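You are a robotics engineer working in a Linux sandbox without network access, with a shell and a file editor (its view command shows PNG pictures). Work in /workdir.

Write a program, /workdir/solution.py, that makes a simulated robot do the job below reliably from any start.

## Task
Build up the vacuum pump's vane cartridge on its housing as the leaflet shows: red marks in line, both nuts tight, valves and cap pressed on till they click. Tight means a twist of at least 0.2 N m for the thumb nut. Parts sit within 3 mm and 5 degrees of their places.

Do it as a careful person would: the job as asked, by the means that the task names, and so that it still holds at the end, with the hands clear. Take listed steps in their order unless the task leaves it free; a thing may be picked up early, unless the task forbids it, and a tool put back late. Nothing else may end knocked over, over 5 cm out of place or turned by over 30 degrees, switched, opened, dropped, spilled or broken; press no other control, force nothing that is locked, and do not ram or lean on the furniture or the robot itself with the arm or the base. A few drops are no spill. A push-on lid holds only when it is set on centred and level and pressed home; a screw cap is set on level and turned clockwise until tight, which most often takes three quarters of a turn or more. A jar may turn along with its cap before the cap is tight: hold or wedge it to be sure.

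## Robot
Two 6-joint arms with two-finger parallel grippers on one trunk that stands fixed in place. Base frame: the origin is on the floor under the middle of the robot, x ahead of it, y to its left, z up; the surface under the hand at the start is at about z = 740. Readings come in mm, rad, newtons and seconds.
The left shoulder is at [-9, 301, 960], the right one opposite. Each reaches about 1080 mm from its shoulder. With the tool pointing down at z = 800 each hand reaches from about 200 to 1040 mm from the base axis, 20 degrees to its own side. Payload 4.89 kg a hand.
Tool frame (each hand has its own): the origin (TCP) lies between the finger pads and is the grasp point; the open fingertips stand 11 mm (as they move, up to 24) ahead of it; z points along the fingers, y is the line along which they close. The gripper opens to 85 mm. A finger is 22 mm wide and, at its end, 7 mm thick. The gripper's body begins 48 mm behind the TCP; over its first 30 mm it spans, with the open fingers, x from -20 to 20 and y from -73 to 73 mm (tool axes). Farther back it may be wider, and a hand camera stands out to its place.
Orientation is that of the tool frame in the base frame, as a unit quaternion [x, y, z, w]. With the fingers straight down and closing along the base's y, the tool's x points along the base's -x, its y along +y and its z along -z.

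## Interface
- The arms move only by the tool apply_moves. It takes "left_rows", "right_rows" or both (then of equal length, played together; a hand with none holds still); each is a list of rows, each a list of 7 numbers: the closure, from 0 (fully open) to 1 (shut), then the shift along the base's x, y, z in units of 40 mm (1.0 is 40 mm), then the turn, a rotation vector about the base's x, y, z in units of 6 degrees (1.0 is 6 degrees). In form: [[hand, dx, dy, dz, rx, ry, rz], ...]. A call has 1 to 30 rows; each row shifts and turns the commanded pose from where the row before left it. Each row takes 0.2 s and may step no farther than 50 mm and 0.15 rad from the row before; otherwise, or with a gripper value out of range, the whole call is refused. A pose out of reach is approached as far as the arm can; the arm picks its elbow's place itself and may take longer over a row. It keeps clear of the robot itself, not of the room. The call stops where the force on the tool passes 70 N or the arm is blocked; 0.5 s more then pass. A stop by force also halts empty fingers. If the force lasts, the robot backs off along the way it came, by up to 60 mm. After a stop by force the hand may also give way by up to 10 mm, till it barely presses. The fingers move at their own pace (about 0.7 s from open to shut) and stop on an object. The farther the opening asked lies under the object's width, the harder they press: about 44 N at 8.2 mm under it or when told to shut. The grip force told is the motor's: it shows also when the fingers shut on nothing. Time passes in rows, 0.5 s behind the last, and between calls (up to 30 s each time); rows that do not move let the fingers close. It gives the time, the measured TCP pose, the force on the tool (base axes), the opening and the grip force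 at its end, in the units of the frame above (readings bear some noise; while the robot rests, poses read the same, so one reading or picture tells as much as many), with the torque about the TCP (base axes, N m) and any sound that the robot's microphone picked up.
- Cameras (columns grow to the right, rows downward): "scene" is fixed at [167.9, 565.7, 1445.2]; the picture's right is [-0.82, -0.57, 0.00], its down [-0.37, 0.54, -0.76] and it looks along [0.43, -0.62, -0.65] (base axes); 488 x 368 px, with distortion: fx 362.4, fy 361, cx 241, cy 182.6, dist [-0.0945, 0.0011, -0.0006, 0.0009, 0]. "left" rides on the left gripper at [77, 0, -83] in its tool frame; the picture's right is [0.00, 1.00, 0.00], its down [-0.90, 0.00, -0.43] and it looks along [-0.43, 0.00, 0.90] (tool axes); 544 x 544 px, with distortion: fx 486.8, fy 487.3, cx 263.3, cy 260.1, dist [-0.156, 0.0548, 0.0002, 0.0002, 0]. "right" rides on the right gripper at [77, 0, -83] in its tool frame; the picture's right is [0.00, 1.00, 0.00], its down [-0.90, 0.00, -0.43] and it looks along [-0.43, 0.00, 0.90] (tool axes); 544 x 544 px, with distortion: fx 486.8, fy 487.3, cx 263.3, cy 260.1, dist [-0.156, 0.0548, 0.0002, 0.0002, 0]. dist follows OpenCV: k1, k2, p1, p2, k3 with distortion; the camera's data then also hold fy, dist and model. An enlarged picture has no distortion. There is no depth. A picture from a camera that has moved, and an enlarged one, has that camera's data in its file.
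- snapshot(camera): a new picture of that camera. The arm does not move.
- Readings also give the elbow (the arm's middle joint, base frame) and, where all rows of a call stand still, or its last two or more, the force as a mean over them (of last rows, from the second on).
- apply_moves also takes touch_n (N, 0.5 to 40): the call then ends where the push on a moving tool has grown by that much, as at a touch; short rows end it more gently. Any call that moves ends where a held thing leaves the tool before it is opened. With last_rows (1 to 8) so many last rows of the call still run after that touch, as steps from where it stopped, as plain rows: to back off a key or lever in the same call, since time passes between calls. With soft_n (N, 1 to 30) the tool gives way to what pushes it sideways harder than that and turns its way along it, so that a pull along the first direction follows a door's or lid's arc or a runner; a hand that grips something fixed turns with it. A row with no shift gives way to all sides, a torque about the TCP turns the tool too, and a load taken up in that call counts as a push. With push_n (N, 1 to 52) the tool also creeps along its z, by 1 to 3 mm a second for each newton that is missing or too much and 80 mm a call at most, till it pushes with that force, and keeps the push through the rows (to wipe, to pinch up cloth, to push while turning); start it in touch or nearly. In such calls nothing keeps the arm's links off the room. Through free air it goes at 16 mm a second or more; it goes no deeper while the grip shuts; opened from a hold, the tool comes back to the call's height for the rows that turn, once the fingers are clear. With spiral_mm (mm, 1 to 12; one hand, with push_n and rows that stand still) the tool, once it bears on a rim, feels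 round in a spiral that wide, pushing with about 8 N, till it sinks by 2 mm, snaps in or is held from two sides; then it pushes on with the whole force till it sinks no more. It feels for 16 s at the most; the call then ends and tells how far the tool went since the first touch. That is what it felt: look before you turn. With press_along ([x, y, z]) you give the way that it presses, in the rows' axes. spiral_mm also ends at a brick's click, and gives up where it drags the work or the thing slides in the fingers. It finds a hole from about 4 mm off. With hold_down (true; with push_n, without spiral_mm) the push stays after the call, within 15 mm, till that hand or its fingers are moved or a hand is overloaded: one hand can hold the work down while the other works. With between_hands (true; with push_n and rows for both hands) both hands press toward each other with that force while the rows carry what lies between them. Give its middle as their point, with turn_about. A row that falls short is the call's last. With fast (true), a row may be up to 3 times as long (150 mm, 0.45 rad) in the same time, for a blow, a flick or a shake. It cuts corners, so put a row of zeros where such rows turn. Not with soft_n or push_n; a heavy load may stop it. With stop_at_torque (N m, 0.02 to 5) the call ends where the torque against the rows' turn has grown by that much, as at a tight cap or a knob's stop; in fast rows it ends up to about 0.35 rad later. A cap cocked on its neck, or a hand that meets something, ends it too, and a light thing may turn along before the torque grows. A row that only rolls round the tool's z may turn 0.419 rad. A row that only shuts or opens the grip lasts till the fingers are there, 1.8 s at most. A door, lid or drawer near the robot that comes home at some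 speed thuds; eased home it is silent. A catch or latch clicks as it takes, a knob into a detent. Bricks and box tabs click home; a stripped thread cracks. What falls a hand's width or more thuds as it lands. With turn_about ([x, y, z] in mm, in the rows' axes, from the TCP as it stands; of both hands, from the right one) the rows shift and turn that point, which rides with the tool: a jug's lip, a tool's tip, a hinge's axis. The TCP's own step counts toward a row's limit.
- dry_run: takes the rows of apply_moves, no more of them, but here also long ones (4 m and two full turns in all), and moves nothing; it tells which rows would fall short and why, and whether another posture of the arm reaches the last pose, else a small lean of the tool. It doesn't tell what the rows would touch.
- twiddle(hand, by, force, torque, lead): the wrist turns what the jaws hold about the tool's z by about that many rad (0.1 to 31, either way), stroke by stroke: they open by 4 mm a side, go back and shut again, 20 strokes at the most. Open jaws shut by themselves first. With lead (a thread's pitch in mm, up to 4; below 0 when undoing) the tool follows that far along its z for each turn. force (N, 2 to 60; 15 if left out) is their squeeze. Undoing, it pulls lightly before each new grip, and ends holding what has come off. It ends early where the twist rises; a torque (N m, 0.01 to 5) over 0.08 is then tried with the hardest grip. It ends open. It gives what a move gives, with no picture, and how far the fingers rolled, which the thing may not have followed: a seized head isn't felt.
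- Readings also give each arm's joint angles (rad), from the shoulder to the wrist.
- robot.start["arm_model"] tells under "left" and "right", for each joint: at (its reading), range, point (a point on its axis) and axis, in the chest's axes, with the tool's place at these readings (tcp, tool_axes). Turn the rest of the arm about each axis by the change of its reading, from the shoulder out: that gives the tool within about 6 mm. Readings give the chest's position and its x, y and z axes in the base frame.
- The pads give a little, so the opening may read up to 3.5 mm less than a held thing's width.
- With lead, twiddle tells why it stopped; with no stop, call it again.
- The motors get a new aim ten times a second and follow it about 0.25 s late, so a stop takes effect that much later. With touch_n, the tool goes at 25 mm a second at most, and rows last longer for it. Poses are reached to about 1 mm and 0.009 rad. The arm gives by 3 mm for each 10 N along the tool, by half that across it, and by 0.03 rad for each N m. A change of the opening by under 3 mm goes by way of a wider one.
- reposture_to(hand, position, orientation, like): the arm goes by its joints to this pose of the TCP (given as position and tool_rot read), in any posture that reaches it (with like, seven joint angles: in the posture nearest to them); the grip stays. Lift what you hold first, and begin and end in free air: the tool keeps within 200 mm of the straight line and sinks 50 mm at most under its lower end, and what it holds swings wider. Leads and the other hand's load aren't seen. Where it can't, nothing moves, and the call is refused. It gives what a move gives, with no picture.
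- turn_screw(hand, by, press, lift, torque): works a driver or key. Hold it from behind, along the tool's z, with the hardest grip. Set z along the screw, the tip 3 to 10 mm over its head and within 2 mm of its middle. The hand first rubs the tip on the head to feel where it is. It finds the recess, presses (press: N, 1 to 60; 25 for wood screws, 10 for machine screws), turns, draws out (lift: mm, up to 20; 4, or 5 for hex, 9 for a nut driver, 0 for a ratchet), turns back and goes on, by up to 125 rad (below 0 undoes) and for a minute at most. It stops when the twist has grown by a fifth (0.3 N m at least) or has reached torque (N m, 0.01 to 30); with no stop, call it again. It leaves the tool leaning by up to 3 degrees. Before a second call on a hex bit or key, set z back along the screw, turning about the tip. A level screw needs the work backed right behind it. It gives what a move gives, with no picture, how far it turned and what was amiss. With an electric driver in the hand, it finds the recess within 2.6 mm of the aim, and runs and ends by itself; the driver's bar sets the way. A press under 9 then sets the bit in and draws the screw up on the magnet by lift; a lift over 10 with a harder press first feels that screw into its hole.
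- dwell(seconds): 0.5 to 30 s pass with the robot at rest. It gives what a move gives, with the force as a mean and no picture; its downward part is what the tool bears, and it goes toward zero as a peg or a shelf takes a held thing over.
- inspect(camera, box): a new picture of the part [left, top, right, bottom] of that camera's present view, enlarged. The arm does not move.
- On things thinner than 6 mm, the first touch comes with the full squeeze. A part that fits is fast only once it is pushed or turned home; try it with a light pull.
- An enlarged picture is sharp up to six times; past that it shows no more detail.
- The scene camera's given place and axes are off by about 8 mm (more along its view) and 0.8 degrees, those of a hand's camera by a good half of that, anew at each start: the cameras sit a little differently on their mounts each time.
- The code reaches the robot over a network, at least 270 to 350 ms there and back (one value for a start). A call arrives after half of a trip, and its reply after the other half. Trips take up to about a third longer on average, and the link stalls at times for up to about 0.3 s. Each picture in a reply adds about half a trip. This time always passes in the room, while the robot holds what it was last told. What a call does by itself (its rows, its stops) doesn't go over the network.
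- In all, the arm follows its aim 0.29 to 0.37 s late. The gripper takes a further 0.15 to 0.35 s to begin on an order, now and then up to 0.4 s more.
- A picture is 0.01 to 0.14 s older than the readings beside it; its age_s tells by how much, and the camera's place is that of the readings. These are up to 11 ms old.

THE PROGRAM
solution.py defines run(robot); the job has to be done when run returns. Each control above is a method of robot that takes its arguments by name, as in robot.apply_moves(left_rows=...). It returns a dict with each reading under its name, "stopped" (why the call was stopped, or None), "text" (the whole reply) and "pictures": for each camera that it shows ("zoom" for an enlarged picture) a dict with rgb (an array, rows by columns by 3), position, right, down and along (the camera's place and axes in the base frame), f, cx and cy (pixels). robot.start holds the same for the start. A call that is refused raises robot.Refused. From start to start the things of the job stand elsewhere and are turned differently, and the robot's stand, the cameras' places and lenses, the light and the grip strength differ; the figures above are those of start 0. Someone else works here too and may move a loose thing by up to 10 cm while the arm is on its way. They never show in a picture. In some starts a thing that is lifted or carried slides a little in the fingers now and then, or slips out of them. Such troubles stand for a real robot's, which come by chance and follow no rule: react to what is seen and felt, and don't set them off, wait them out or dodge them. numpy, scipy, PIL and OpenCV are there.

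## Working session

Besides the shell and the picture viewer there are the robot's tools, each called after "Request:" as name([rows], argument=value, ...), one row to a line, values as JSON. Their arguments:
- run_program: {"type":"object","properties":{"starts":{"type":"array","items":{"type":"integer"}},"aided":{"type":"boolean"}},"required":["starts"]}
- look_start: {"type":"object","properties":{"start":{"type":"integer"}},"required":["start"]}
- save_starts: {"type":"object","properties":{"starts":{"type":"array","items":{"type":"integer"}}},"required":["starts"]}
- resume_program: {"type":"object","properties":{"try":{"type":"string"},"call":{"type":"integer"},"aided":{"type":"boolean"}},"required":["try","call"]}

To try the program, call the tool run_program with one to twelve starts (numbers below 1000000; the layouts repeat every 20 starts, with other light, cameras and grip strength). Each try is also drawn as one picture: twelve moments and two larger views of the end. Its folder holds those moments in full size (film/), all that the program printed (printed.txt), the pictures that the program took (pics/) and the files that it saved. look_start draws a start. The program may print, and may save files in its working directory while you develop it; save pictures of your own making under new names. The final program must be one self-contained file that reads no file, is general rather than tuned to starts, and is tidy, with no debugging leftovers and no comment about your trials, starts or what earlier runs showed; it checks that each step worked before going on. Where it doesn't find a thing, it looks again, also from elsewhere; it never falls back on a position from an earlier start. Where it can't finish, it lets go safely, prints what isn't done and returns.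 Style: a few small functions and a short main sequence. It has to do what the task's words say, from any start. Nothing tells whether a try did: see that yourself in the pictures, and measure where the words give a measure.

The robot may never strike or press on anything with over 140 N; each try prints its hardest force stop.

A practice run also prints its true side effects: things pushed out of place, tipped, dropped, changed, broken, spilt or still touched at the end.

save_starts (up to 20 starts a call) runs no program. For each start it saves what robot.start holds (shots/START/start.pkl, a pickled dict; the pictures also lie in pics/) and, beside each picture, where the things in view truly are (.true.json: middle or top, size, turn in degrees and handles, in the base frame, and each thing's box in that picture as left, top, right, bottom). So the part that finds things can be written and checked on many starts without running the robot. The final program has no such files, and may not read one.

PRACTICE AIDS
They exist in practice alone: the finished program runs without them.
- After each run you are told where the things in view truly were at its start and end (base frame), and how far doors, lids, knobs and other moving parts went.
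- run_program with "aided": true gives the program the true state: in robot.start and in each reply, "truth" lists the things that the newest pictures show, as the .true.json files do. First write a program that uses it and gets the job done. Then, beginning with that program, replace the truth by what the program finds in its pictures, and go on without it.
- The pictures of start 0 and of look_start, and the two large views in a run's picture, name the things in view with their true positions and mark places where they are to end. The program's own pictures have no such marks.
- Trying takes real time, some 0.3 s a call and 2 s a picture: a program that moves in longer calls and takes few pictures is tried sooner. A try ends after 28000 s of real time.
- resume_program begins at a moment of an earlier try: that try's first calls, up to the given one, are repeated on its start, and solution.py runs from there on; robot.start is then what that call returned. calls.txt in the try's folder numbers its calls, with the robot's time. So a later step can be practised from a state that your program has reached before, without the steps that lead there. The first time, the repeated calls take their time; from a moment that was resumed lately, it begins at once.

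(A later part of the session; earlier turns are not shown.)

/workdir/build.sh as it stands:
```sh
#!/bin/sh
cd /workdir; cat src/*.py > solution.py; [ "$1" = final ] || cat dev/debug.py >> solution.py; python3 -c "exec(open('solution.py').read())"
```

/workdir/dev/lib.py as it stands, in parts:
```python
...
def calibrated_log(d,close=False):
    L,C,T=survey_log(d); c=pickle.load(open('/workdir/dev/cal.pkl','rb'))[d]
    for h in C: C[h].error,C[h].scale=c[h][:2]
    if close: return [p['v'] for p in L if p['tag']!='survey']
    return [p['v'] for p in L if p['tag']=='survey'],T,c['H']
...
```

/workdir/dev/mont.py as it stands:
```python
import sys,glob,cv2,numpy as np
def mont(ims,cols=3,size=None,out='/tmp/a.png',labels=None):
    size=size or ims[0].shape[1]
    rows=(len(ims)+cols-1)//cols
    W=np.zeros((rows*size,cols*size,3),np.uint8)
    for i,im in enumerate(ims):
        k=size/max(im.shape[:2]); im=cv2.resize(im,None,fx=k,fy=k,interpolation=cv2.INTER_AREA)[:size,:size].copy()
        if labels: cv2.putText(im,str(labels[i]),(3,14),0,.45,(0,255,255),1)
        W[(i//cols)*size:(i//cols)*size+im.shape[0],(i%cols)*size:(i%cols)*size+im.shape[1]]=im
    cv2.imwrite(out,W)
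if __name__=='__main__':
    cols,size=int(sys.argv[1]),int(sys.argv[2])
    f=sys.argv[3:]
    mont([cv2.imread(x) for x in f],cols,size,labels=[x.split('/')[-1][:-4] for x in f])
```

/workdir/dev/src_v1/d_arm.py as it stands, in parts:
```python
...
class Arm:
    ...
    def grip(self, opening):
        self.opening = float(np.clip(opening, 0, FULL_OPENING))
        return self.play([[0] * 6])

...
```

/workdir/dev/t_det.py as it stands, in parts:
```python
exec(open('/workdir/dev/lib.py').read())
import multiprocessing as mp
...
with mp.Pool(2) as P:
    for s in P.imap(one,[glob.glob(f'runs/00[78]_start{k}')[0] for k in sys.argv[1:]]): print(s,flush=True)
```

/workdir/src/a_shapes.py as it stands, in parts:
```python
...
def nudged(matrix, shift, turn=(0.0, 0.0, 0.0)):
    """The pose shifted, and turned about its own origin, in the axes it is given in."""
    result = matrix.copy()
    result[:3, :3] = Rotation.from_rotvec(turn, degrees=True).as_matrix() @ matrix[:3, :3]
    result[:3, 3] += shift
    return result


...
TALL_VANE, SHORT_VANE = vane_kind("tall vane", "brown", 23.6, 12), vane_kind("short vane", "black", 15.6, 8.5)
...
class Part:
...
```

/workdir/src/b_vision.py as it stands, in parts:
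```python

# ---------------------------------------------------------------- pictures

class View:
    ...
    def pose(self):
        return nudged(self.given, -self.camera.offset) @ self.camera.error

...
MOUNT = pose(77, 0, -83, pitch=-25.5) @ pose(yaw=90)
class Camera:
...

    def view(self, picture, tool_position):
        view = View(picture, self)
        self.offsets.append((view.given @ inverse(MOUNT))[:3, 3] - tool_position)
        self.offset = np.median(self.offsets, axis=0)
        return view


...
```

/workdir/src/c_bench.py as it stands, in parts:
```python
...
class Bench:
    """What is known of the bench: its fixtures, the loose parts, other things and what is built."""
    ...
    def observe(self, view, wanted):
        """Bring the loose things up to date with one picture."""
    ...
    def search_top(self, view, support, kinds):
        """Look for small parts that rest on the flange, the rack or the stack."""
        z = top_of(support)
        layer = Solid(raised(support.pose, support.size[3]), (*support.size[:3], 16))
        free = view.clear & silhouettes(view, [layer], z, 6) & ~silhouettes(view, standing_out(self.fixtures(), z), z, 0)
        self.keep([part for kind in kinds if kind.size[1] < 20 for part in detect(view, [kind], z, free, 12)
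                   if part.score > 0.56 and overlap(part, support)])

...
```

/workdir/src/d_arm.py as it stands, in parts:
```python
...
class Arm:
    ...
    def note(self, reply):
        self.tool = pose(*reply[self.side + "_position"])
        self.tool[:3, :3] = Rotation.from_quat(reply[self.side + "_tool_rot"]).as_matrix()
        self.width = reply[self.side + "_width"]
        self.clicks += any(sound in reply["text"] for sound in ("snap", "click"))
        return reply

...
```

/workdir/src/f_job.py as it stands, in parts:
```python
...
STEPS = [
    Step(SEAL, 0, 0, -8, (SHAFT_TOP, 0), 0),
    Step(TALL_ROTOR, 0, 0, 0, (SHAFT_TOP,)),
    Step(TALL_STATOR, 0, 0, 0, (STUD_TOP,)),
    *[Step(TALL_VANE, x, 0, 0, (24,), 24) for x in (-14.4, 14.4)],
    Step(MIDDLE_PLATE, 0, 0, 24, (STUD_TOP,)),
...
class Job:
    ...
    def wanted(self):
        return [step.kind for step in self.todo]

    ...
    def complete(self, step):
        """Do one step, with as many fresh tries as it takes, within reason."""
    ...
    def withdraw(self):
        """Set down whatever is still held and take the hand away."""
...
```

```bash
cd /workdir && cat > dev/t_mock.py <<'EOF'
exec(open('/workdir/dev/lib.py').read())
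def say(*a,view=None,parts=None):
    if VERB: print(f'{R.t:.0f}s',*a)
VERB=len(sys.argv)>2
class Mock(FakeRobot):
    def __init__(s,k):
        super().__init__(k); s.t=0; s.n=0; s.T={}; s.w={'left':85.3,'right':85.3}; s.obj=0
        for h in s.w:
            s.T[h]=pose(*s.start[h+'_position']); s.T[h][:3,:3]=Rotation.from_quat(s.start[h+'_tool_rot']).as_matrix()
    def rep(s,text='',stopped=None):
        r={'text':text,'stopped':stopped,'t':s.t}; s.n+=1
        for h in s.w: r[h+'_position']=s.T[h][:3,3].copy(); r[h+'_tool_rot']=Rotation.from_matrix(s.T[h][:3,:3]).as_quat(); r[h+'_width']=s.w[h]
        return r
    def apply_moves(s,left_rows=None,right_rows=None,**o):
        h='left' if left_rows else 'right'; rows=left_rows or right_rows
        assert 0<len(rows)<=30
        for r in rows:
            assert np.linalg.norm(r[1:4])*40<=50.01 and np.radians(np.linalg.norm(r[4:])*6)<=.15 and 0<=r[0]<=1,r
            s.T[h]=nudged(s.T[h],np.array(r[1:4])*40,np.array(r[4:])*6)
            w=85.3*(1-r[0]); s.w[h]=max(w,s.obj-1) 
            if w>s.obj>0 and s.closed: s.obj=0
            s.closed=w<s.obj
            s.t+=max(.2,np.linalg.norm(r[1:4])*40/25*('touch_n' in o))
        s.t+=.95
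        return s.rep('snap' if o.get('touch_n',0)>20 else '')
    def pic(s,h):
        c=s.T[h]@MOUNT; s.t+=.6
        return dict(rgb=np.zeros((544,544,3),np.uint8),f=486.,cx=272.,cy=272.,position=c[:3,3],right=c[:3,0],down=c[:3,1],along=c[:3,2])
    def snapshot(s,camera): return {'pictures':{camera:s.pic(camera)}}
    def inspect(s,camera,box): assert box[0]>=0 and box[2]<=544; return {'pictures':{'zoom':s.pic(camera)}}
    def twiddle(s,hand,**k): s.t+=50; s.obj=0; s.w[hand]=33; return s.rep('','the twist at the wrist rose to the torque asked for')
k=sys.argv[1]; d=glob.glob(f'runs/00[78]_start{k}')[0]
V,T,H=calibrated_log(d); R=Mock(k); R.closed=False
j=Job(R); j.bench=b=Bench(H,V)
for a in j.arms: a.housing=H
for v in V: b.observe(v,j.wanted())
for v in calibrated_log(d,True): b.search_top(v,b.flange,[SHORT_VANE])
Bench.observe=Bench.search_top=Bench.watch_rotor=lambda *a:None
refind=lambda v,k,g,*a:Part(k,g,.8); fit=lambda v,k,g,*a:Part(k,g,.8); find_over=lambda v,k,g,*a:Part(k,g,.8)
_pick=Job.pick
def pick(s,part,grip): R.obj=grip.width; R.closed=False; _pick(s,part,grip)
Job.pick=pick
t0=time.time()
for st in STEPS:
    t=R.t;n=R.n;c=time.time(); j.complete(j.todo[0]); j.todo.pop(0); print(st.kind.name,j.arm.side,f'{R.t-t:.0f}s',R.n-n,f'cpu {time.time()-c:.1f}')
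j.withdraw(); print(R.t,R.n)
EOF
export OMP_NUM_THREADS=1 OPENBLAS_NUM_THREADS=1; (python3 dev/t_mock.py 9 2>&1 | tail -30) & (python3 dev/t_mock.py 10 2>&1 | tail -30) ; wait
```

```text
shaft seal right 31s 13 cpu 0.6
tall rotor right 31s 11 cpu 0.7
tall stator left 39s 13 cpu 0.2
tall vane right 32s 12 cpu 1.5
tall vane right 29s 11 cpu 1.4
middle plate right 30s 11 cpu 0.2
short rotor left 33s 12 cpu 0.6
short stator right 34s 12 cpu 0.2
short vane right 215s 47 cpu 2.6
Traceback (most recent call last):
  File "/workdir/dev/t_mock.py", line 45, in <module>
    t=R.t;n=R.n;c=time.time(); j.complete(j.todo[0]); j.todo.pop(0); print(st.kind.name,j.arm.side,f'{R.t-t:.0f}s',R.n-n,f'cpu {time.time()-c:.1f}')
                               ~~~~~~~~~~^^^^^^^^^^^
  File "/workdir/src/f_job.py", line 410, in complete
    troubled, goal = False, self.fetch(step)
                            ~~~~~~~~~~^^^^^^
  File "/workdir/src/f_job.py", line 191, in fetch
    part = self.locate(step.kind)
  File "/workdir/src/f_job.py", line 155, in locate
    raise Missing(f"no {kind.name} can be found")
Missing: no short vane can be found
shaft seal right 31s 13 cpu 0.6
tall rotor left 34s 12 cpu 0.7
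tall stator right 42s 14 cpu 0.3
tall vane right 29s 11 cpu 1.5
tall vane right 29s 11 cpu 1.2
middle plate right 30s 11 cpu 0.2
short rotor left 30s 12 cpu 0.6
short stator left 31s 11 cpu 0.2
short vane right 57s 22 cpu 14.5
short vane right 30s 11 cpu 0.4
end cover right 28s 11 cpu 0.2
dowel pin right 28s 11 cpu 0.3
dowel pin right 28s 11 cpu 0.4
spacer collar right 25s 11 cpu 0.4
spacer collar right 25s 11 cpu 0.4
thumb nut right 75s 11 cpu 0.4
thumb nut right 73s 11 cpu 0.5
bearing cap right 29s 12 cpu 0.6
exhaust valve right 25s 12 cpu 8.9
exhaust valve right 27s 12 cpu 14.8
709.8000000000038 242
```

```bash
cd /workdir && ./build.sh
```

```text
(no output)
```

Request:
run_program(starts=[21,22,23,24,25,26,27,29,30,32,33,35], aided=true)

```text
start 21: the simulator could not run this start; take another

start 22: the simulator could not run this start; take another

start 23: the program ran to its end; ended at 2622 s after 579 calls; force stops 0; side effects: none; picture: runs/013_start23/film.png
truly, at the start (base frame, mm): shaft seal middle [802.0, -173.0, 744.0], turned 113.0 degrees; tall rotor middle [553.0, 241.0, 752.0], turned 148.0 degrees; tall stator middle [607.0, 116.0, 752.0], turned -117.0 degrees; tall vane middle [728.0, -206.0, 764.0], turned -90.0 degrees; tall vane middle [728.0, -242.0, 764.0], turned -90.0 degrees; short rotor middle [418.0, 7.0, 748.0], turned 120.0 degrees; short stator middle [684.0, 261.0, 748.0], turned -80.0 degrees; short vane middle [609.0, 33.0, 748.0], turned 173.0 degrees; short vane middle [618.0, -385.0, 748.0], turned -127.0 degrees; middle plate middle [732.0, 139.0, 745.0], turned -83.0 degrees; end cover middle [539.0, -260.0, 749.0], turned 90.0 degrees; dowel pin middle [764.0, -224.0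, 794.0], turned -90.0 degrees; spacer collar middle [567.0, -30.0, 745.0], turned -11.0 degrees; dowel pin middle [764.0, -296.0, 794.0], turned -90.0 degrees; spacer collar middle [516.0, -127.0, 745.0], turned -140.0 degrees; thumb nut middle [800.0, -17.0, 747.0], turned -38.0 degrees
truly, at the end (base frame, mm): tall stator middle [716.0, -60.0, 792.0], turned -90.0 degrees; tall vane middle [725.0, -147.0, 746.0], turned -89.0 degrees; short stator middle [716.0, -60.0, 822.0], turned -90.0 degrees; short vane middle [716.0, -74.0, 822.0], turned -93.0 degrees; middle plate middle [716.0, -60.0, 809.0], turned -90.0 degrees; end cover middle [716.0, -60.0, 839.0], turned -90.0 degrees; dowel pin middle [695.0, -34.0, 810.0], turned -70.0 degrees; spacer collar middle [716.0, -97.0, 847.0], turned -32.0 degrees; dowel pin middle [696.0, -86.0, 810.0], turned -80.0 degrees; spacer collar middle [715.0, -23.0, 847.0], turned -151.0 degrees; thumb nut middle [716.0, -97.0, 859.0], turned -93.0 degrees; exhaust valve middle [735.0, -77.0, 848.0], turned 21.0 degrees; thumb nut middle [716.0, -23.0, 859.0], turned -141.0 degrees; exhaust valve middle [735.0, -43.0, 848.0], turned 79.0 degrees; bearing cap middle [716.0, -60.0, 848.0], turned 22.0 degrees; spreader disc middle [576.0, 400.0, 745.0], turned -90.0 degrees
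-78., 740.]), 0.62)] [v90] T:[([777.0, -77.0, 746.0], 0)]
c549 2534s look exhaust valve 12 right [776.79 -77.76 739.84] [0.12 0.96 0.  ] 0.66 [v91]
c552 2543s gripped 13.90 room 6.00 grip [-1.99  0.   29.13] 22 27 slip [-1.43 -0.42  0.59] 
c554 2550s in hand 13.90 [-0.25  0.23  0.08] [0.08 0.23 0.09] 0.53 [-0.41  0.25  0.36] [0.1  0.39 0.18] 0.54  [v92]
c556 2558s lowered 0.52 
c563 2578s look exhaust valve 12 right [579.38 -60.52 739.84] [0.67 0.27 0.  ] 0.94 [v93]
c567 2589s gripped 13.20 room 6.00 grip [ 7.  -0.  30.2] 0 27 slip [0.36 0.38 0.86] 
c569 2593s in hand 13.20 [ 0.89  0.11 -0.31] [0.68 0.07 0.01] 0.80 [ 1.07  0.08 -0.59] [0.72 0.1  0.03] 0.80  [v94]
c572 2602s off by [ 0.01 -0.61  0.4 ] [ 0.23  0.01 -0.12] 
c573 2604s lowered 0.70 
c574 2607s   ! apply_moves  [('heard', 'snap')] 
c574 2607s pressed 22 872.60 1 
c578 2615s check exhaust valve True [ 0.24  0.03 -0.18] 0.00 0.96 [v95] T:[([735.0, -77.0, 848.0], 0)]
c578 2615s rotor [0.08 0.43] -0.97 
c579 2622s cpu 291.06 
.........................................................................................................................................................................................................................................................................................................................................................................................................................................................................................................................................................................................................................................................................................................................................................................................................................................................................................................................................................................................................................................................................................................................................................................................................................................................................................................................................................................................................................................................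...................................................................................................

start 24: the simulator could not run this start; take another

start 25: the program did not end by itself; ended at 76 s after 48 calls; force stops 0; side effects: none; picture: runs/013_start25/film.png
truly, at the start (base frame, mm): shaft seal middle [625.0, -279.0, 744.0], turned 165.0 degrees; tall rotor middle [519.0, 7.0, 752.0], turned -121.0 degrees; tall stator middle [631.0, 125.0, 752.0], turned -7.0 degrees; tall vane middle [728.0, -206.0, 764.0], turned -90.0 degrees; tall vane middle [728.0, -242.0, 764.0], turned -90.0 degrees; short rotor middle [612.0, -72.0, 748.0], turned 9.0 degrees; short stator middle [440.0, -101.0, 748.0], turned -138.0 degrees; short vane middle [603.0, -442.0, 748.0], turned -41.0 degrees; short vane middle [490.0, -384.0, 748.0], turned -5.0 degrees; middle plate middle [745.0, 113.0, 745.0], turned -75.0 degrees; end cover middle [546.0, -163.0, 749.0], turned 96.0 degrees; dowel pin middle [764.0, -224.0, 794.0], turned -90.0 degrees; spacer collar middle [577.0, -11.0, 745.0], turned -177.0 degrees; dowel pin middle [764.0, -296.0, 794.0], turned -90.0 degrees; spacer collar middle [617.0, -209.0, 745.0], turned 32.0 degrees; thumb nut middle [917.0, -351.0, 747.0], turned -124.0 degrees
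truly, at the end (base frame, mm): shaft seal middle [625.0, -279.0, 744.0], turned 165.0 degrees; tall rotor middle [519.0, 7.0, 752.0], turned -121.0 degrees; tall stator middle [631.0, 125.0, 752.0], turned -7.0 degrees; tall vane middle [728.0, -206.0, 764.0], turned -90.0 degrees; tall vane middle [728.0, -242.0, 764.0], turned -90.0 degrees; short rotor middle [612.0, -72.0, 748.0], turned 9.0 degrees; short stator middle [440.0, -101.0, 748.0], turned -138.0 degrees; short vane middle [603.0, -442.0, 748.0], turned -41.0 degrees; short vane middle [490.0, -384.0, 748.0], turned -5.0 degrees; middle plate middle [745.0, 113.0, 745.0], turned -75.0 degrees; end cover middle [546.0, -163.0, 749.0], turned 96.0 degrees; dowel pin middle [764.0, -224.0, 794.0], turned -90.0 degrees; spacer collar middle [577.0, -11.0, 745.0], turned -177.0 degrees; dowel pin middle [764.0, -296.0, 794.0], turned -90.0 degrees; spacer collar middle [617.0, -209.0, 745.0], turned 32.0 degrees; thumb nut middle [917.0, -351.0, 747.0], turned -124.0 degrees
c27 42s right housing [715.72 -59.6  779.95] -89.93 0.79 
c48 75s left housing [715.88 -59.76 779.41] -89.99 0.78

start 26: the simulator could not run this start; take another

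start 27: the program ran to its end; ended at 1499 s after 428 calls; force stops 0; side effects: none; picture: runs/013_start27/film.png
truly, at the start (base frame, mm): shaft seal middle [494.0, -38.0, 744.0], turned 122.0 degrees; tall rotor middle [475.0, -147.0, 752.0], turned -75.0 degrees; tall stator middle [602.0, -171.0, 752.0], turned -133.0 degrees; tall vane middle [728.0, -306.0, 764.0], turned -90.0 degrees; tall vane middle [728.0, -342.0, 764.0], turned -90.0 degrees; short rotor middle [843.0, 100.0, 748.0], turned 99.0 degrees; short stator middle [668.0, 6.0, 748.0], turned -108.0 degrees; short vane middle [489.0, -295.0, 748.0], turned 12.0 degrees; short vane middle [813.0, -292.0, 748.0], turned 158.0 degrees; middle plate middle [683.0, 158.0, 745.0], turned 48.0 degrees; end cover middle [465.0, -368.0, 749.0], turned 174.0 degrees; dowel pin middle [764.0, -324.0, 794.0], turned -90.0 degrees; spacer collar middle [786.0, -452.0, 745.0], turned 35.0 degrees; dowel pin middle [764.0, -396.0, 794.0], turned -90.0 degrees; spacer collar middle [754.0, -84.0, 745.0], turned 149.0 degrees; thumb nut middle [729.0, -585.0, 747.0], turned 169.0 degrees
truly, at the end (base frame, mm): tall stator middle [716.0, -159.0, 792.0], turned -90.0 degrees; short rotor middle [716.0, -159.0, 822.0], turned 90.0 degrees; short stator middle [716.0, -160.0, 822.0], turned -90.0 degrees; middle plate middle [716.0, -159.0, 809.0], turned -90.0 degrees; end cover middle [716.0, -160.0, 839.0], turned -90.0 degrees; dowel pin middle [695.0, -133.0, 810.0], turned -80.0 degrees; spacer collar middle [716.0, -122.0, 847.0], turned 74.0 degrees; dowel pin middle [695.0, -186.0, 810.0], turned -70.0 degrees; spacer collar middle [716.0, -197.0, 847.0], turned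 -131.0 degrees; thumb nut middle [716.0, -197.0, 859.0], turned 173.0 degrees; exhaust valve middle [735.0, -143.0, 848.0], turned -175.0 degrees; thumb nut middle [716.0, -123.0, 859.0], turned -61.0 degrees; exhaust valve middle [735.0, -177.0, 848.0], turned 5.0 degrees; bearing cap middle [716.0, -160.0, 848.0], turned -140.0 degrees; brass strainer middle [576.0, 395.0, 745.0], turned -90.0 degrees; spreader disc middle [576.0, 300.0, 745.0], turned -90.0 degrees
4 -0.06] [ 0.    0.34 -0.06] 
c404 1430s lowered 1.00 
c405 1432s   ! apply_moves  [('heard', 'snap')] 
c405 1432s pressed 22 870.30 1 
c409 1440s check exhaust valve True [ 0.07  0.01 -0.21] 0.00 0.92 [v62] T:[([735.0, -143.0, 848.0], 0), ([589.0, -86.0, 746.0], 0)]
c409 1440s rotor [-0.08  0.33] -0.14 
c409 1440s == step 19 exhaust valve 
c413 1457s look exhaust valve 12 right [588.44 -86.14 739.41] [0.24 0.37 0.  ] 0.89 [v63]
c417 1467s gripped 13.90 room 6.00 grip [ 7.  -0.  30.2] 0 27 slip [-0.27  0.04 -0.51] 
c419 1471s in hand 13.90 [-0.05  0.02  0.22] [ 0.02 -0.16  0.05] 0.81 [-0.13  0.02  0.34] [ 0.02 -0.19  0.07] 0.81  [v64]
c421 1478s off by [0.29 0.3  0.39] [-0.11 -0.12 -0.02] 
c422 1481s lowered 1.50 
c423 1484s   ! apply_moves  [('heard', 'snap')] 
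c423 1484s pressed 22 871.40 1 
c427 1493s check exhaust valve True [ 0.09  0.07 -0.43] 0.00 0.86 [v65] T:[([735.0, -143.0, 848.0], 0), ([735.0, -177.0, 848.0], 0)]
c427 1493s rotor [-0.08  0.33] -0.14 
c428 1499s cpu 166.48 
............................................................................................................................................................................................................................................................................................................................................................................................................................................................................................................................................................................................................................................................................................................................................................................................................................................................................................................................................................................................................................................................................................................................................................................................................................................................................................................................................................................................................................................................................................................................................................

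start 29: the simulator could not run this start; take another

start 30: the simulator could not run this start; take another

start 32: the program ran to its end; ended at 1703 s after 476 calls; force stops 0; side effects: none; picture: runs/013_start32/film.png
truly, at the start (base frame, mm): shaft seal middle [835.0, 160.0, 744.0], turned -50.0 degrees; tall rotor middle [512.0, 6.0, 752.0], turned 94.0 degrees; tall stator middle [690.0, -124.0, 752.0], turned -85.0 degrees; tall vane middle [828.0, -206.0, 764.0], turned -90.0 degrees; tall vane middle [828.0, -242.0, 764.0], turned -90.0 degrees; short rotor middle [695.0, 106.0, 748.0], turned -3.0 degrees; short stator middle [650.0, 262.0, 748.0], turned -102.0 degrees; short vane middle [614.0, -256.0, 748.0], turned -157.0 degrees; short vane middle [943.0, -333.0, 748.0], turned 56.0 degrees; middle plate middle [924.0, 240.0, 745.0], turned 125.0 degrees; end cover middle [528.0, -96.0, 749.0], turned 179.0 degrees; dowel pin middle [864.0, -224.0, 794.0], turned -90.0 degrees; spacer collar middle [609.0, -197.0, 745.0], turned -145.0 degrees; dowel pin middle [864.0, -296.0, 794.0], turned -90.0 degrees; spacer collar middle [622.0, -274.0, 745.0], turned 69.0 degrees; thumb nut middle [687.0, -362.0, 747.0], turned 101.0 degrees
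truly, at the end (base frame, mm): tall stator middle [816.0, -60.0, 792.0], turned -90.0 degrees; short stator middle [816.0, -60.0, 822.0], turned -90.0 degrees; short vane middle [678.0, -223.0, 742.0], turned 50.0 degrees; middle plate middle [816.0, -60.0, 809.0], turned -90.0 degrees; end cover middle [816.0, -60.0, 839.0], turned -90.0 degrees; dowel pin middle [795.0, -34.0, 810.0], turned -69.0 degrees; spacer collar middle [817.0, -97.0, 847.0], turned -63.0 degrees; dowel pin middle [796.0, -86.0, 810.0], turned -80.0 degrees; spacer collar middle [816.0, -23.0, 847.0], turned 68.0 degrees; thumb nut middle [816.0, -97.0, 859.0], turned 75.0 degrees; exhaust valve middle [835.0, -77.0, 848.0], turned -165.0 degrees; thumb nut middle [816.0, -23.0, 859.0], turned -86.0 degrees; exhaust valve middle [835.0, -43.0, 848.0], turned -107.0 degrees; bearing cap middle [816.0, -60.0, 848.0], turned 177.0 degrees; spreader disc middle [676.0, 400.0, 745.0], turned -90.0 degrees; brass strainer middle [676.0, 495.0, 745.0], turned -90.0 degrees
-0.53] [-0.   -0.23  0.14] 
c451 1626s lowered 0.00 
c452 1629s   ! apply_moves  [('heard', 'snap')] 
c452 1629s pressed 22 869.60 1 
c456 1638s check exhaust valve True [-0.12 -0.04  0.09] 0.00 0.88 [v66] T:[([788.0, -258.0, 746.0], 0), ([835.0, -43.0, 848.0], 0)]
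c456 1638s rotor [ 0.44 -0.05] 0.11 
c456 1638s == step 19 exhaust valve 
c460 1655s look exhaust valve 12 right [ 787.16 -258.19  739.18] [0.4  0.14 0.  ] 0.97 [v67]
c465 1669s gripped 13.60 room 6.00 grip [ 7.   0.  30.2] 0 27 slip [-0.    0.77  0.03] 
c467 1673s in hand 13.60 [-0.22 -0.21 -0.62] [ 0.55 -0.39 -0.03] 0.80 [-0.09 -0.2  -0.82] [ 0.56 -0.44 -0.04] 0.82  [v68]
c469 1681s off by [-0.02 -0.08  0.13] [-0.11  0.23 -0.09] 
c470 1683s lowered 0.50 
c471 1686s   ! apply_moves  [('heard', 'snap')] 
c471 1686s pressed 22 870.70 1 
c475 1696s check exhaust valve True [ 0.21 -0.    0.04] 0.00 0.90 [v69] T:[([835.0, -77.0, 848.0], 0), ([835.0, -43.0, 848.0], 0)]
c475 1696s rotor [ 0.44 -0.05] 0.11 
c476 1703s cpu 155.77 
............................................................................................................................................................................................................................................................................................................................................................................................................................................................................................................................................................................................................................................................................................................................................................................................................................................................................................................................................................................................................................................................................................................................................................................................................................................................................................................................................................................................................................................................................................................................................................

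start 33: the program did not end by itself; ended at 79 s after 48 calls; force stops 0; side effects: none; picture: runs/013_start33/film.png
truly, at the start (base frame, mm): shaft seal middle [583.0, -128.0, 744.0], turned 73.0 degrees; tall rotor middle [558.0, 255.0, 752.0], turned 13.0 degrees; tall stator middle [503.0, -17.0, 752.0], turned 5.0 degrees; tall vane middle [728.0, -206.0, 764.0], turned -90.0 degrees; tall vane middle [728.0, -242.0, 764.0], turned -90.0 degrees; short rotor middle [675.0, 295.0, 748.0], turned 104.0 degrees; short stator middle [653.0, 126.0, 748.0], turned -65.0 degrees; short vane middle [701.0, 14.0, 748.0], turned 171.0 degrees; short vane middle [499.0, -404.0, 748.0], turned 157.0 degrees; middle plate middle [779.0, 86.0, 745.0], turned 172.0 degrees; end cover middle [555.0, -211.0, 749.0], turned 92.0 degrees; dowel pin middle [764.0, -224.0, 794.0], turned -90.0 degrees; spacer collar middle [789.0, -21.0, 745.0], turned -177.0 degrees; dowel pin middle [764.0, -296.0, 794.0], turned -90.0 degrees; spacer collar middle [773.0, -125.0, 745.0], turned 77.0 degrees; thumb nut middle [687.0, -344.0, 747.0], turned 7.0 degrees
truly, at the end (base frame, mm): shaft seal middle [583.0, -128.0, 744.0], turned 73.0 degrees; tall rotor middle [558.0, 255.0, 752.0], turned 13.0 degrees; tall stator middle [503.0, -17.0, 752.0], turned 5.0 degrees; tall vane middle [728.0, -206.0, 764.0], turned -90.0 degrees; tall vane middle [728.0, -242.0, 764.0], turned -90.0 degrees; short rotor middle [675.0, 295.0, 748.0], turned 104.0 degrees; short stator middle [653.0, 126.0, 748.0], turned -65.0 degrees; short vane middle [701.0, 14.0, 748.0], turned 171.0 degrees; short vane middle [499.0, -404.0, 748.0], turned 157.0 degrees; middle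 plate middle [779.0, 86.0, 745.0], turned 172.0 degrees; end cover middle [555.0, -211.0, 749.0], turned 92.0 degrees; dowel pin middle [764.0, -224.0, 794.0], turned -90.0 degrees; spacer collar middle [789.0, -21.0, 745.0], turned -177.0 degrees; dowel pin middle [764.0, -296.0, 794.0], turned -90.0 degrees; spacer collar middle [773.0, -125.0, 745.0], turned 77.0 degrees; thumb nut middle [687.0, -344.0, 747.0], turned 7.0 degrees
c27 44s right housing [716.07 -59.78 780.11] -90.11 0.75 
c48 78s left housing [716.23 -59.74 779.3 ] -89.91 0.73

start 35: the program did not end by itself; ended at 82 s after 48 calls; force stops 0; side effects: none; picture: runs/013_start35/film.png
truly, at the start (base frame, mm): shaft seal middle [765.0, 15.0, 744.0], turned -20.0 degrees; tall rotor middle [614.0, 44.0, 752.0], turned 30.0 degrees; tall stator middle [696.0, 305.0, 752.0], turned 106.0 degrees; tall vane middle [828.0, -206.0, 764.0], turned -90.0 degrees; tall vane middle [828.0, -242.0, 764.0], turned -90.0 degrees; short rotor middle [516.0, 121.0, 748.0], turned 133.0 degrees; short stator middle [741.0, 175.0, 748.0], turned -38.0 degrees; short vane middle [762.0, -41.0, 748.0], turned -95.0 degrees; short vane middle [902.0, -367.0, 748.0], turned -77.0 degrees; middle plate middle [858.0, 61.0, 745.0], turned -78.0 degrees; end cover middle [646.0, -59.0, 749.0], turned -162.0 degrees; dowel pin middle [864.0, -224.0, 794.0], turned -90.0 degrees; spacer collar middle [958.0, -324.0, 745.0], turned 30.0 degrees; dowel pin middle [864.0, -296.0, 794.0], turned -90.0 degrees; spacer collar middle [724.0, -213.0, 745.0], turned 174.0 degrees; thumb nut middle [784.0, -371.0, 747.0], turned -28.0 degrees
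truly, at the end (base frame, mm): shaft seal middle [765.0, 15.0, 744.0], turned -20.0 degrees; tall rotor middle [614.0, 44.0, 752.0], turned 30.0 degrees; tall stator middle [696.0, 305.0, 752.0], turned 106.0 degrees; tall vane middle [828.0, -206.0, 764.0], turned -90.0 degrees; tall vane middle [828.0, -242.0, 764.0], turned -90.0 degrees; short rotor middle [516.0, 121.0, 748.0], turned 133.0 degrees; short stator middle [741.0, 175.0, 748.0], turned -38.0 degrees; short vane middle [762.0, -41.0, 748.0], turned -95.0 degrees; short vane middle [902.0, -367.0, 748.0], turned -77.0 degrees; middle plate middle [858.0, 61.0, 745.0], turned -78.0 degrees; end cover middle [646.0, -59.0, 749.0], turned -162.0 degrees; dowel pin middle [864.0, -224.0, 794.0], turned -90.0 degrees; spacer collar middle [958.0, -324.0, 745.0], turned 30.0 degrees; dowel pin middle [864.0, -296.0, 794.0], turned -90.0 degrees; spacer collar middle [724.0, -213.0, 745.0], turned 174.0 degrees; thumb nut middle [784.0, -371.0, 747.0], turned -28.0 degrees
c27 44s right housing [816.1  -59.99 779.82] -90.03 0.78 
c48 81s left housing [816.04 -59.97 779.77] -90.02 0.77
```

```bash
cd /workdir; ls runs | grep 013; free -m; cat /sys/fs/cgroup/memory.max /sys/fs/cgroup/memory.peak /sys/fs/cgroup/memory.events 2>/dev/null; nproc; ls runs/013_start25 | head -20; tail -3 runs/013_start25/calls.txt | cut -c1-300; cat runs/013_start25/printed.txt; dmesg 2>/dev/null | tail -5; df -h /workdir /tmp | cat
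```

```text
013_start21
013_start22
013_start23
013_start24
013_start25
013_start26
013_start27
013_start29
013_start30
013_start32
013_start33
013_start35
               total        used        free      shared  buff/cache   available
Mem:            3987         377        3480          13         362        3609
Swap:              0           0           0
2
calls.txt
film
film.png
pics
printed.txt
solution.py
46 71.9 s inspect
47 75.3 s apply_moves
48 75.6 s inspect
c27 42s right housing [715.72 -59.6  779.95] -89.93 0.79 
c48 75s left housing [715.88 -59.76 779.41] -89.99 0.78 
Filesystem      Size  Used Avail Use% Mounted on
/dev/vda        252G  2.5G   79G   4% /
/dev/vda        252G  2.5G   79G   4% /
```

```bash
cd /workdir && cut -c1-260 runs/013_start23/printed.txt | grep -v '^\.\.\.\.' | sed 's/  */ /g' | head -150
```

```text
c27 46s right housing [715.87 -59.96 779.84] -90.07 0.75 
c48 80s left housing [715.91 -59.9 779.47] -90.11 0.79 
c48 80s parts [('dowel pin', 763, -223, 1.0), ('dowel pin', 763, -295, 1.0), ('bearing cap', 661, 14, 0.97), ('exhaust valve', 776, -77, 0.96), ('short rotor', 416, 6, 0.96), ('tall rotor', 551, 240, 0.93), ('tall stator', 605, 115, 0.92), ('tall vane', 727, -
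c48 80s == step 0 shaft seal 
c53 95s look shaft seal 8 right [ 802.08 -173.67 739.84] [0.41 0.54 0. ] 0.94 [v1]
c57 104s gripped 21.50 room 6.00 grip [ 0. -0. 27.54] 0 35 slip [ 0.32 0.22 -0.87] 
c59 109s in hand 21.50 [-0.34 0.3 -0.69] [ 0.05 -0.15 0.01] 0.81 [-0.96 0.33 6.44] [-0.06 -3.92 -0.07] 0.52 [v2]
c61 116s off by [-0.23 -0.54 -0.2 ] [ 0.04 0.51 -0.16] 
c64 124s off by [-0.61 0.16 -0.2 ] [-0.17 -0.19 -0.16] 
c65 126s lowered 0.11 
c69 135s check shaft seal True [ 0.26 -0.42 -0.21] 0.00 0.53 [v3] T:[([716.0, -60.0, 775.0], 0)]
c69 135s rotor [0. 0.] -0.00 
c69 135s == step 1 tall rotor 
c74 152s look tall rotor 23.80 left [552.06 240.85 739.84] [0.59 0.6 0. ] 0.63 [v4]
c77 160s gripped 36.30 room 6.00 grip [ 0. -0. 34.93] 0 48.40 slip [0.68 0.68 0.1 ] 
c79 165s in hand 36.30 [ 0.44 0.14 -0.44] [0.04 0.21 0.09] 0.86 [ 0.54 0.14 -0.53] [0.03 0.27 0.06] 0.86 [v5]
c82 174s off by [ 0.14 -0.53 0.4 ] [-0.21 -0.14 -0.15] 
c83 180s lowered 0.20 
c87 190s check tall rotor True [-0.05 -1.2 1.21] 0.10 0.76 [v6] T:[([716.0, -60.0, 792.0], 0)]
c87 190s rotor [-0.14 -0.51] 0.09 
c87 190s == step 2 tall stator 
c91 201s look tall stator 24.00 left [606.66 115.52 739.84] [-0.17 0.67 0. ] 0.66 [v7]
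c95 212s gripped 57.80 room 6.00 grip [ 0. -0. 27.68] 0 71.00 slip [0.8 0.59 0.05] 
c97 216s in hand 57.80 [ 0.55 0.13 -0.36] [ 0.01 0.32 -0.06] 0.77 [ 0.65 0.12 -0.46] [ 0.04 0.38 -0.05] 0.77 [v8]
c98 221s off by [-0.41 -0.42 -0.2 ] [ 0.16 -0. -0.05] 
c99 225s lowered 61.70 
c100 232s wiggled [-0.31 0.2 12.1 ] [ 0.16 -0. -0.05] 
c101 240s wiggled [-0.01 -0.5 0.2 ] [ 0.08 0.24 -0.22] 
c105 251s check tall stator True [ 0.38 -0.28 0.46] -0.16 0.67 [v9] T:[([716.0, -60.0, 792.0], 0)]
c105 251s rotor [-0.19 -0.35] 0.05 
c105 251s == step 3 tall vane 
c110 269s look tall vane 23.60 right [ 727.71 -205.92 751.84] [-0.02 -0.05 0. ] 0.80 [v10]
c117 285s gripped 4.00 room 1.93 grip [ 4. -0. 35.61] 0 16.90 slip [-0.96 0.19 -0.05] 
c118 289s ! apply_moves stopped in row 11 (right hand): the held thing left the tool; the commanded pose is now the measured one [('heard', 'thud')] 
the tall vane has left the fingers
c118 289s recover [714. -42.4 918. ] 0.00 
c122 299s check tall vane False [-0.15 0.08 -0.04] -0.09 0.65 [v11] T:[([725.0, -147.0, 746.0], 90), ([728.0, -242.0, 764.0], 0)]
c122 299s rotor [-0.19 -0.35] 0.13 
c122 299s == step 4 tall vane 
c126 311s look tall vane 23.60 right [ 727.67 -241.92 751.84] [0.14 0.25 0. ] 0.84 [v12]
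c132 326s gripped 4.20 room 2.21 grip [-4. -0. 35.61] 0 16.90 slip [ 0.2 -0.55 0.45] 
c134 329s in hand 4.20 [-0.39 0.16 0.07] [-0.3 -1.03 -0.04] 0.53 [-2.62 0.5 3.58] [-0.26 -0.71 -0.31] 0.58 [v13]
c137 340s off by [0.09 0.31 0.28] [-0.24 -0.24 0.26] 
c138 343s lowered -0.62 
c142 353s check tall vane True [-0.33 0.06 0.18] 0.47 0.83 [v14] T:[([725.0, -147.0, 746.0], 90), ([716.0, -76.0, 792.0], 0)]
c142 353s rotor [-0.26 -0.28] -0.20 
c142 353s == step 5 middle plate 
c147 369s look middle plate 10.00 left [731.39 139.24 739.84] [ 0.46 -0.21 0. ] 0.77 [v15]
c150 378s gripped 58.20 room 6.00 grip [ 0. 0. 21.68] 0 71.00 slip [-0.46 -1.14 -0.35] 
c152 382s in hand 58.20 [-0.31 0.09 -1.02] [ 0.07 -0.2 0.19] 0.78 [-0.1 0.09 -1.3 ] [ 0.08 -0.01 0.21] 0.81 [v16]
c156 392s off by [-0.58 -0.26 0. ] [ 0.24 -0.08 -0.05] 
c157 394s lowered 61.10 
c158 402s wiggled [-0.21 0.45 15. ] [-0.24 0.08 0.03] 
c159 409s wiggled [-0.11 0.05 -1. ] [-0.08 -0.08 -0.22] 
c163 420s check middle plate True [ 0.16 -0.39 0.4 ] -0.16 0.75 [v17] T:[([716.0, -60.0, 809.0], 0)]
c163 420s rotor [-0.26 -0.28] -0.20 
c163 420s == step 6 short rotor 
c168 436s look short rotor 15.80 right [417.31 6.15 739.84] [0.02 0.54 0. ] 0.76 [v18]
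c171 444s gripped 35.20 room 6.00 grip [ 0. 0. 26.93] 0 48.40 slip [-0.12 -0.52 0.94] 
c173 449s in hand 35.20 [-0.3 0.2 -0.51] [ 0.21 0.26 -0.59] 0.89 [-0.22 0.2 -0.6 ] [ 0.2 0.34 -0.61] 0.88 [v19]
c175 456s off by [-0.08 0.03 0.2 ] [ 0.18 -0.42 -0.01] 
c176 460s lowered 0.30 
c180 469s check short rotor True [ 0.19 -0.89 1.25] 0.29 0.86 [v20] T:[([716.0, -60.0, 822.0], 0)]
c180 469s rotor [ 0.02 -0.12] 0.29 
c180 469s == step 7 short stator 
c185 485s look short stator 16.00 left [683.64 261.27 739.84] [ 0.11 -0.7 0. ] 0.73 [v21]
c189 496s gripped 58.10 room 6.00 grip [ 0. 0. 22.68] 0 71.00 slip [ 0.53 0.25 -0.15] 
c191 501s in hand 58.10 [ 0.46 0.11 -0.36] [0.13 0.11 0.18] 0.82 [ 0.54 0.11 -0.45] [0.12 0.17 0.18] 0.82 [v22]
c193 506s off by [ 0.29 -0.33 0.7 ] [-0.16 0. -0.05] 
c194 510s lowered 39.10 
c195 517s wiggled [ 0.59 -0.46 24.9 ] [ 0. 0.16 -0.05] 
c196 525s wiggled [ 0.59 0.44 -0.1 ] [-0.16 0. -0.05] 
c200 535s check short stator True [-0.31 -0.08 0.52] 0.02 0.81 [v23] T:[([716.0, -60.0, 822.0], 0)]
c200 535s rotor [ 0.24 -0.18] 0.31 
c200 535s == step 8 short vane 
c205 552s look short vane 15.60 right [ 618.12 -385.18 739.84] [-0.03 0.43 0. ] 0.85 [v24]
c209 562s gripped 4.00 room 6.00 grip [-5. 0. 31.11] 0 16.90 slip [-0.58 -0.49 0.46] 
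c211 570s in hand 4.00 [0.28 0.35 0.27] [-0.25 -0.66 -1.15] 0.62 [-0.97 0.45 1.95] [-0.15 -2.47 -1.66] 0.64 [v25]
c213 577s off by [0.07 0.32 0.4 ] [ 0. 0. -0.16] 
c214 580s lowered -0.72 
c218 590s check short vane True [0.49 0.33 1.06] 1.16 0.62 [v26] T:[([609.0, 33.0, 748.0], 0), ([716.0, -44.0, 822.0], 0)]
c218 590s rotor [0.1 0.39] -0.66 
c218 590s == step 9 short vane 
c222 612s look short vane 15.60 right [ 747.67 -123.38 751.84] [1.62 3.56 0. ] 0.28 [v27]
the short vane is not where it seemed to be
c222 612s recover [ 750. -129.6 813.7] 26.10 
c226 624s search short vane [((6.25, 1.95, 0.5, 15.6), array([ 709., -127., 740.]), 0.61)] [v28] T:[([609.0, 33.0, 748.0], 0), ([716.0, -44.0, 822.0], 0)]
c229 656s drag short vane [ 708.84 -127.45 739.84] [ 704.93 -131.54 779.36] [-26.77 -36.17 0. ] 
c231 694s look short vane 15.60 right [ 708.84 -127.45 739.84] [-3.17 4.95 0. ] 0.09 [v29]
the short vane is not where it seemed to be
c231 694s recover [ 707. -129.5 810.4] 85.10 
c235 705s search short vane [] [v30] T:[([609.0, 33.0, 748.0], 0), ([716.0, -44.0, 822.0], 0)]
c236 705s search short vane [] [v31] T:[([609.0, 33.0, 748.0], 0), ([716.0, -44.0, 822.0], 0)]
c238 712s search short vane [((6.25, 1.95, 0.5, 15.6), array([609., 33., 740.]), 0.83)] [v32] T:[([609.0, 33.0, 748.0], 0), ([716.0, -44.0, 822.0], 0)]
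c243 725s look short vane 15.60 right [609.35 32.91 739.84] [ 0.34 -0.04 0. ] 0.90 [v33]
c250 741s gripped 3.80 room 6.00 grip [-4. -0. 31.11] 0 16.90 slip [ 0.13 -0.18 0.15] 
c252 747s in hand 3.80 [-0.22 0.28 -0.03] [-0.16 -0.38 -1.16] 0.52 [0.69 0.16 0.83] [ 0.19 -5.33 -1.79] 0.55 [v34]
c254 754s off by [ 0.19 0.23 -0. ] [-0. 0. -0.25] 
c255 756s lowered -0.82 
c259 766s check short vane True [ 0.15 0.14 -0.08] -1.25 0.66 [v35] T:[([716.0, -74.0, 822.0], 0), ([716.0, -44.0, 822.0], 0)]
c259 766s rotor [0.08 0.43] -0.97 
c259 766s == step 10 end cover 
c263 778s look end cover 12.00 right [ 539.22 -259.89 739.84] [-0.2 0.59 0. ] 0.70 [v36]
c267 788s gripped 58.00 room 6.00 grip [ 0. 0. 21.68] 0 71.00 slip [-0.51 -0.12 0.18] 
c269 796s in hand 58.00 [ 0.28 0.22 -0.26] [ 0.08 -0.23 0.2 ] 0.75 [ 0.31 0.22 -0.3 ] [ 0.08 -0.22 0.21] 0.76 [v37]
c273 806s off by [-0.11 0.19 -0.3 ] [-0.16 -0.16 -0.01] 
c274 808s lowered 36.50 
c275 816s wiggled [-0.27 0.05 0.2 ] [-0. -0.16 -0.01] 
c279 826s check end cover True [-0.39 -0.2 0.42] 0.01 0.77 [v38] T:[([716.0, -60.0, 839.0], 0)]
c279 826s rotor [0.08 0.43] -0.97 
c279 826s == step 11 dowel pin 
c283 837s look dowel pin 84.00 right [ 763.69 -223.96 752.24] [1.27 0.15 0. ] 0.61 [v39]
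c286 845s gripped 5.00 room 6.00 grip [ 0. -0. 99.05] 0 18.00 slip [-1.06 -0.65 -0.09] 
c288 849s in hand 5.00 [ 0.48 -0.44 -0.12] [ 0.44 0.59 -0. ] 0.69 [-1.86 -0.25 5.89] [ 0.25 -1.71 -0.01] 0.73 [v40]
c293 862s off by [ 0.18 -0.49 -0.16] [ 0.07 -0.18 0.35] 
c294 869s lowered 0.34 
c298 877s check dowel pin True [0.1 0.1 0.27] 0.00 0.44 [v41] T:[([695.0, -34.0, 810.0], 1), ([764.0, -296.0, 794.0], 0)]
c298 877s rotor [0.08 0.43] -0.97 
c298 877s == step 12 dowel pin 
c302 887s look dowel pin 84.00 right [ 763.62 -295.96 752.24] [ 1.58 -0.08 0. ] 0.58 [v42]
c305 896s gripped 4.90 room 6.00 grip [ 0. -0. 99.05] 0 18.00 slip [ 0.46 -0.12 0.41] 
c307 900s in hand 4.90 [ 1.16 0.06 -0.13] [-0.01 1.01 0. ] 0.68 [-1.06 0.22 5.74] [-0.05 -1.1 -0. ] 0.70 [v43]
c311 910s off by [-0.39 -0.37 -0.19] [0.14 0.22 0.17] 
c312 918s lowered 0.11 
c316 926s check dowel pin True [ 0.46 -0.07 0.04] 0.00 0.50 [v44] T:[([695.0, -34.0, 810.0], 1), ([695.0, -86.0, 810.0], 1)]
c316 926s rotor [0.08 0.43] -0.97 
c316 926s == step 13 spacer collar 
c320 936s look spacer collar 10 right [ 515.82 -126.91 739.84] [0.49 0.42 0. ] 0.86 [v45]
c324 946s gripped 14.90 room 6.00 grip [ 0. 0. 26.18] 0 29 slip [-0.44 1. 0.58] 
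c326 951s in hand 14.90 [ 0.25 0.26 -0.26] [0.07 0.14 0. ] 0.73 [ 0.38 0.24 -0.42] [0.07 0.25 0. ] 0.73 [v46]
c330 960s off by [-0.18 0.25 1.1 ] [0.11 0. 0.22] 
c331 964s lowered -0.00 
c335 972s check spacer collar True [-0.45 0.06 -0.19] 0.00 0.76 [v47] T:[([567.0, -30.0, 745.0], 0), ([715.0, -23.0, 847.0], 0)]
c335 972s rotor [0.08 0.43] -0.97 
c335 972s == step 14 spacer collar 
c339 982s look spacer collar 10 right [566.75 -29.71 739.84] [0.25 0.44 0. ] 0.88 [v48]
c342 991s gripped 16.10 room 6.00 grip [ 0. 0. 26.18] 0 29 slip [ 0.21 -0.35 0.88] 
c344 995s in hand 16.10 [-0.04 0.27 -0.29] [-0.18 0.43 0.01] 0.81 [ 0.08 0.25 -0.42] [-0.18 0.58 0.01] 0.81 [v49]
c348 1004s off by [ 0.46 -0.07 -0. ] [ 0.23 0.02 -0.06] 
c349 1008s lowered -0.00 
c353 1016s check spacer collar True [ 0.56 0.1 -0.17] 0.00 0.66 [v50] T:[([716.0, -97.0, 847.0], 0), ([715.0, -23.0, 847.0], 0)]
c353 1016s rotor [0.08 0.43] -0.97 
c353 1016s == step 15 thumb nut 
c357 1027s look thumb nut 15 right [ 635.73 -192.24 739.84] [0.65 0.33 0. ] 0.76 [v51]
c361 1037s gripped 24.50 room 6.00 grip [ 0. 0. 29.91] 0 37.90 slip [0.82 0.02 0.56] 
c363 1042s in hand 24.50 [ 0.51 0.23 -0.61] [-0.07 -0.51 -0.01] 0.80 [ 1.36 0.16 -1.53] [-0.1 0.35 0.03] 0.86 [v52]
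c366 1049s off by [ 0.4 -0.06 -0.9 ] [-0.14 0.09 0.25] 
c367 1052s lowered -0.41 
c368 1120s twiddled 885.10 None 18.50 
c369 1185s twiddled 882.70 None 15.71 
```

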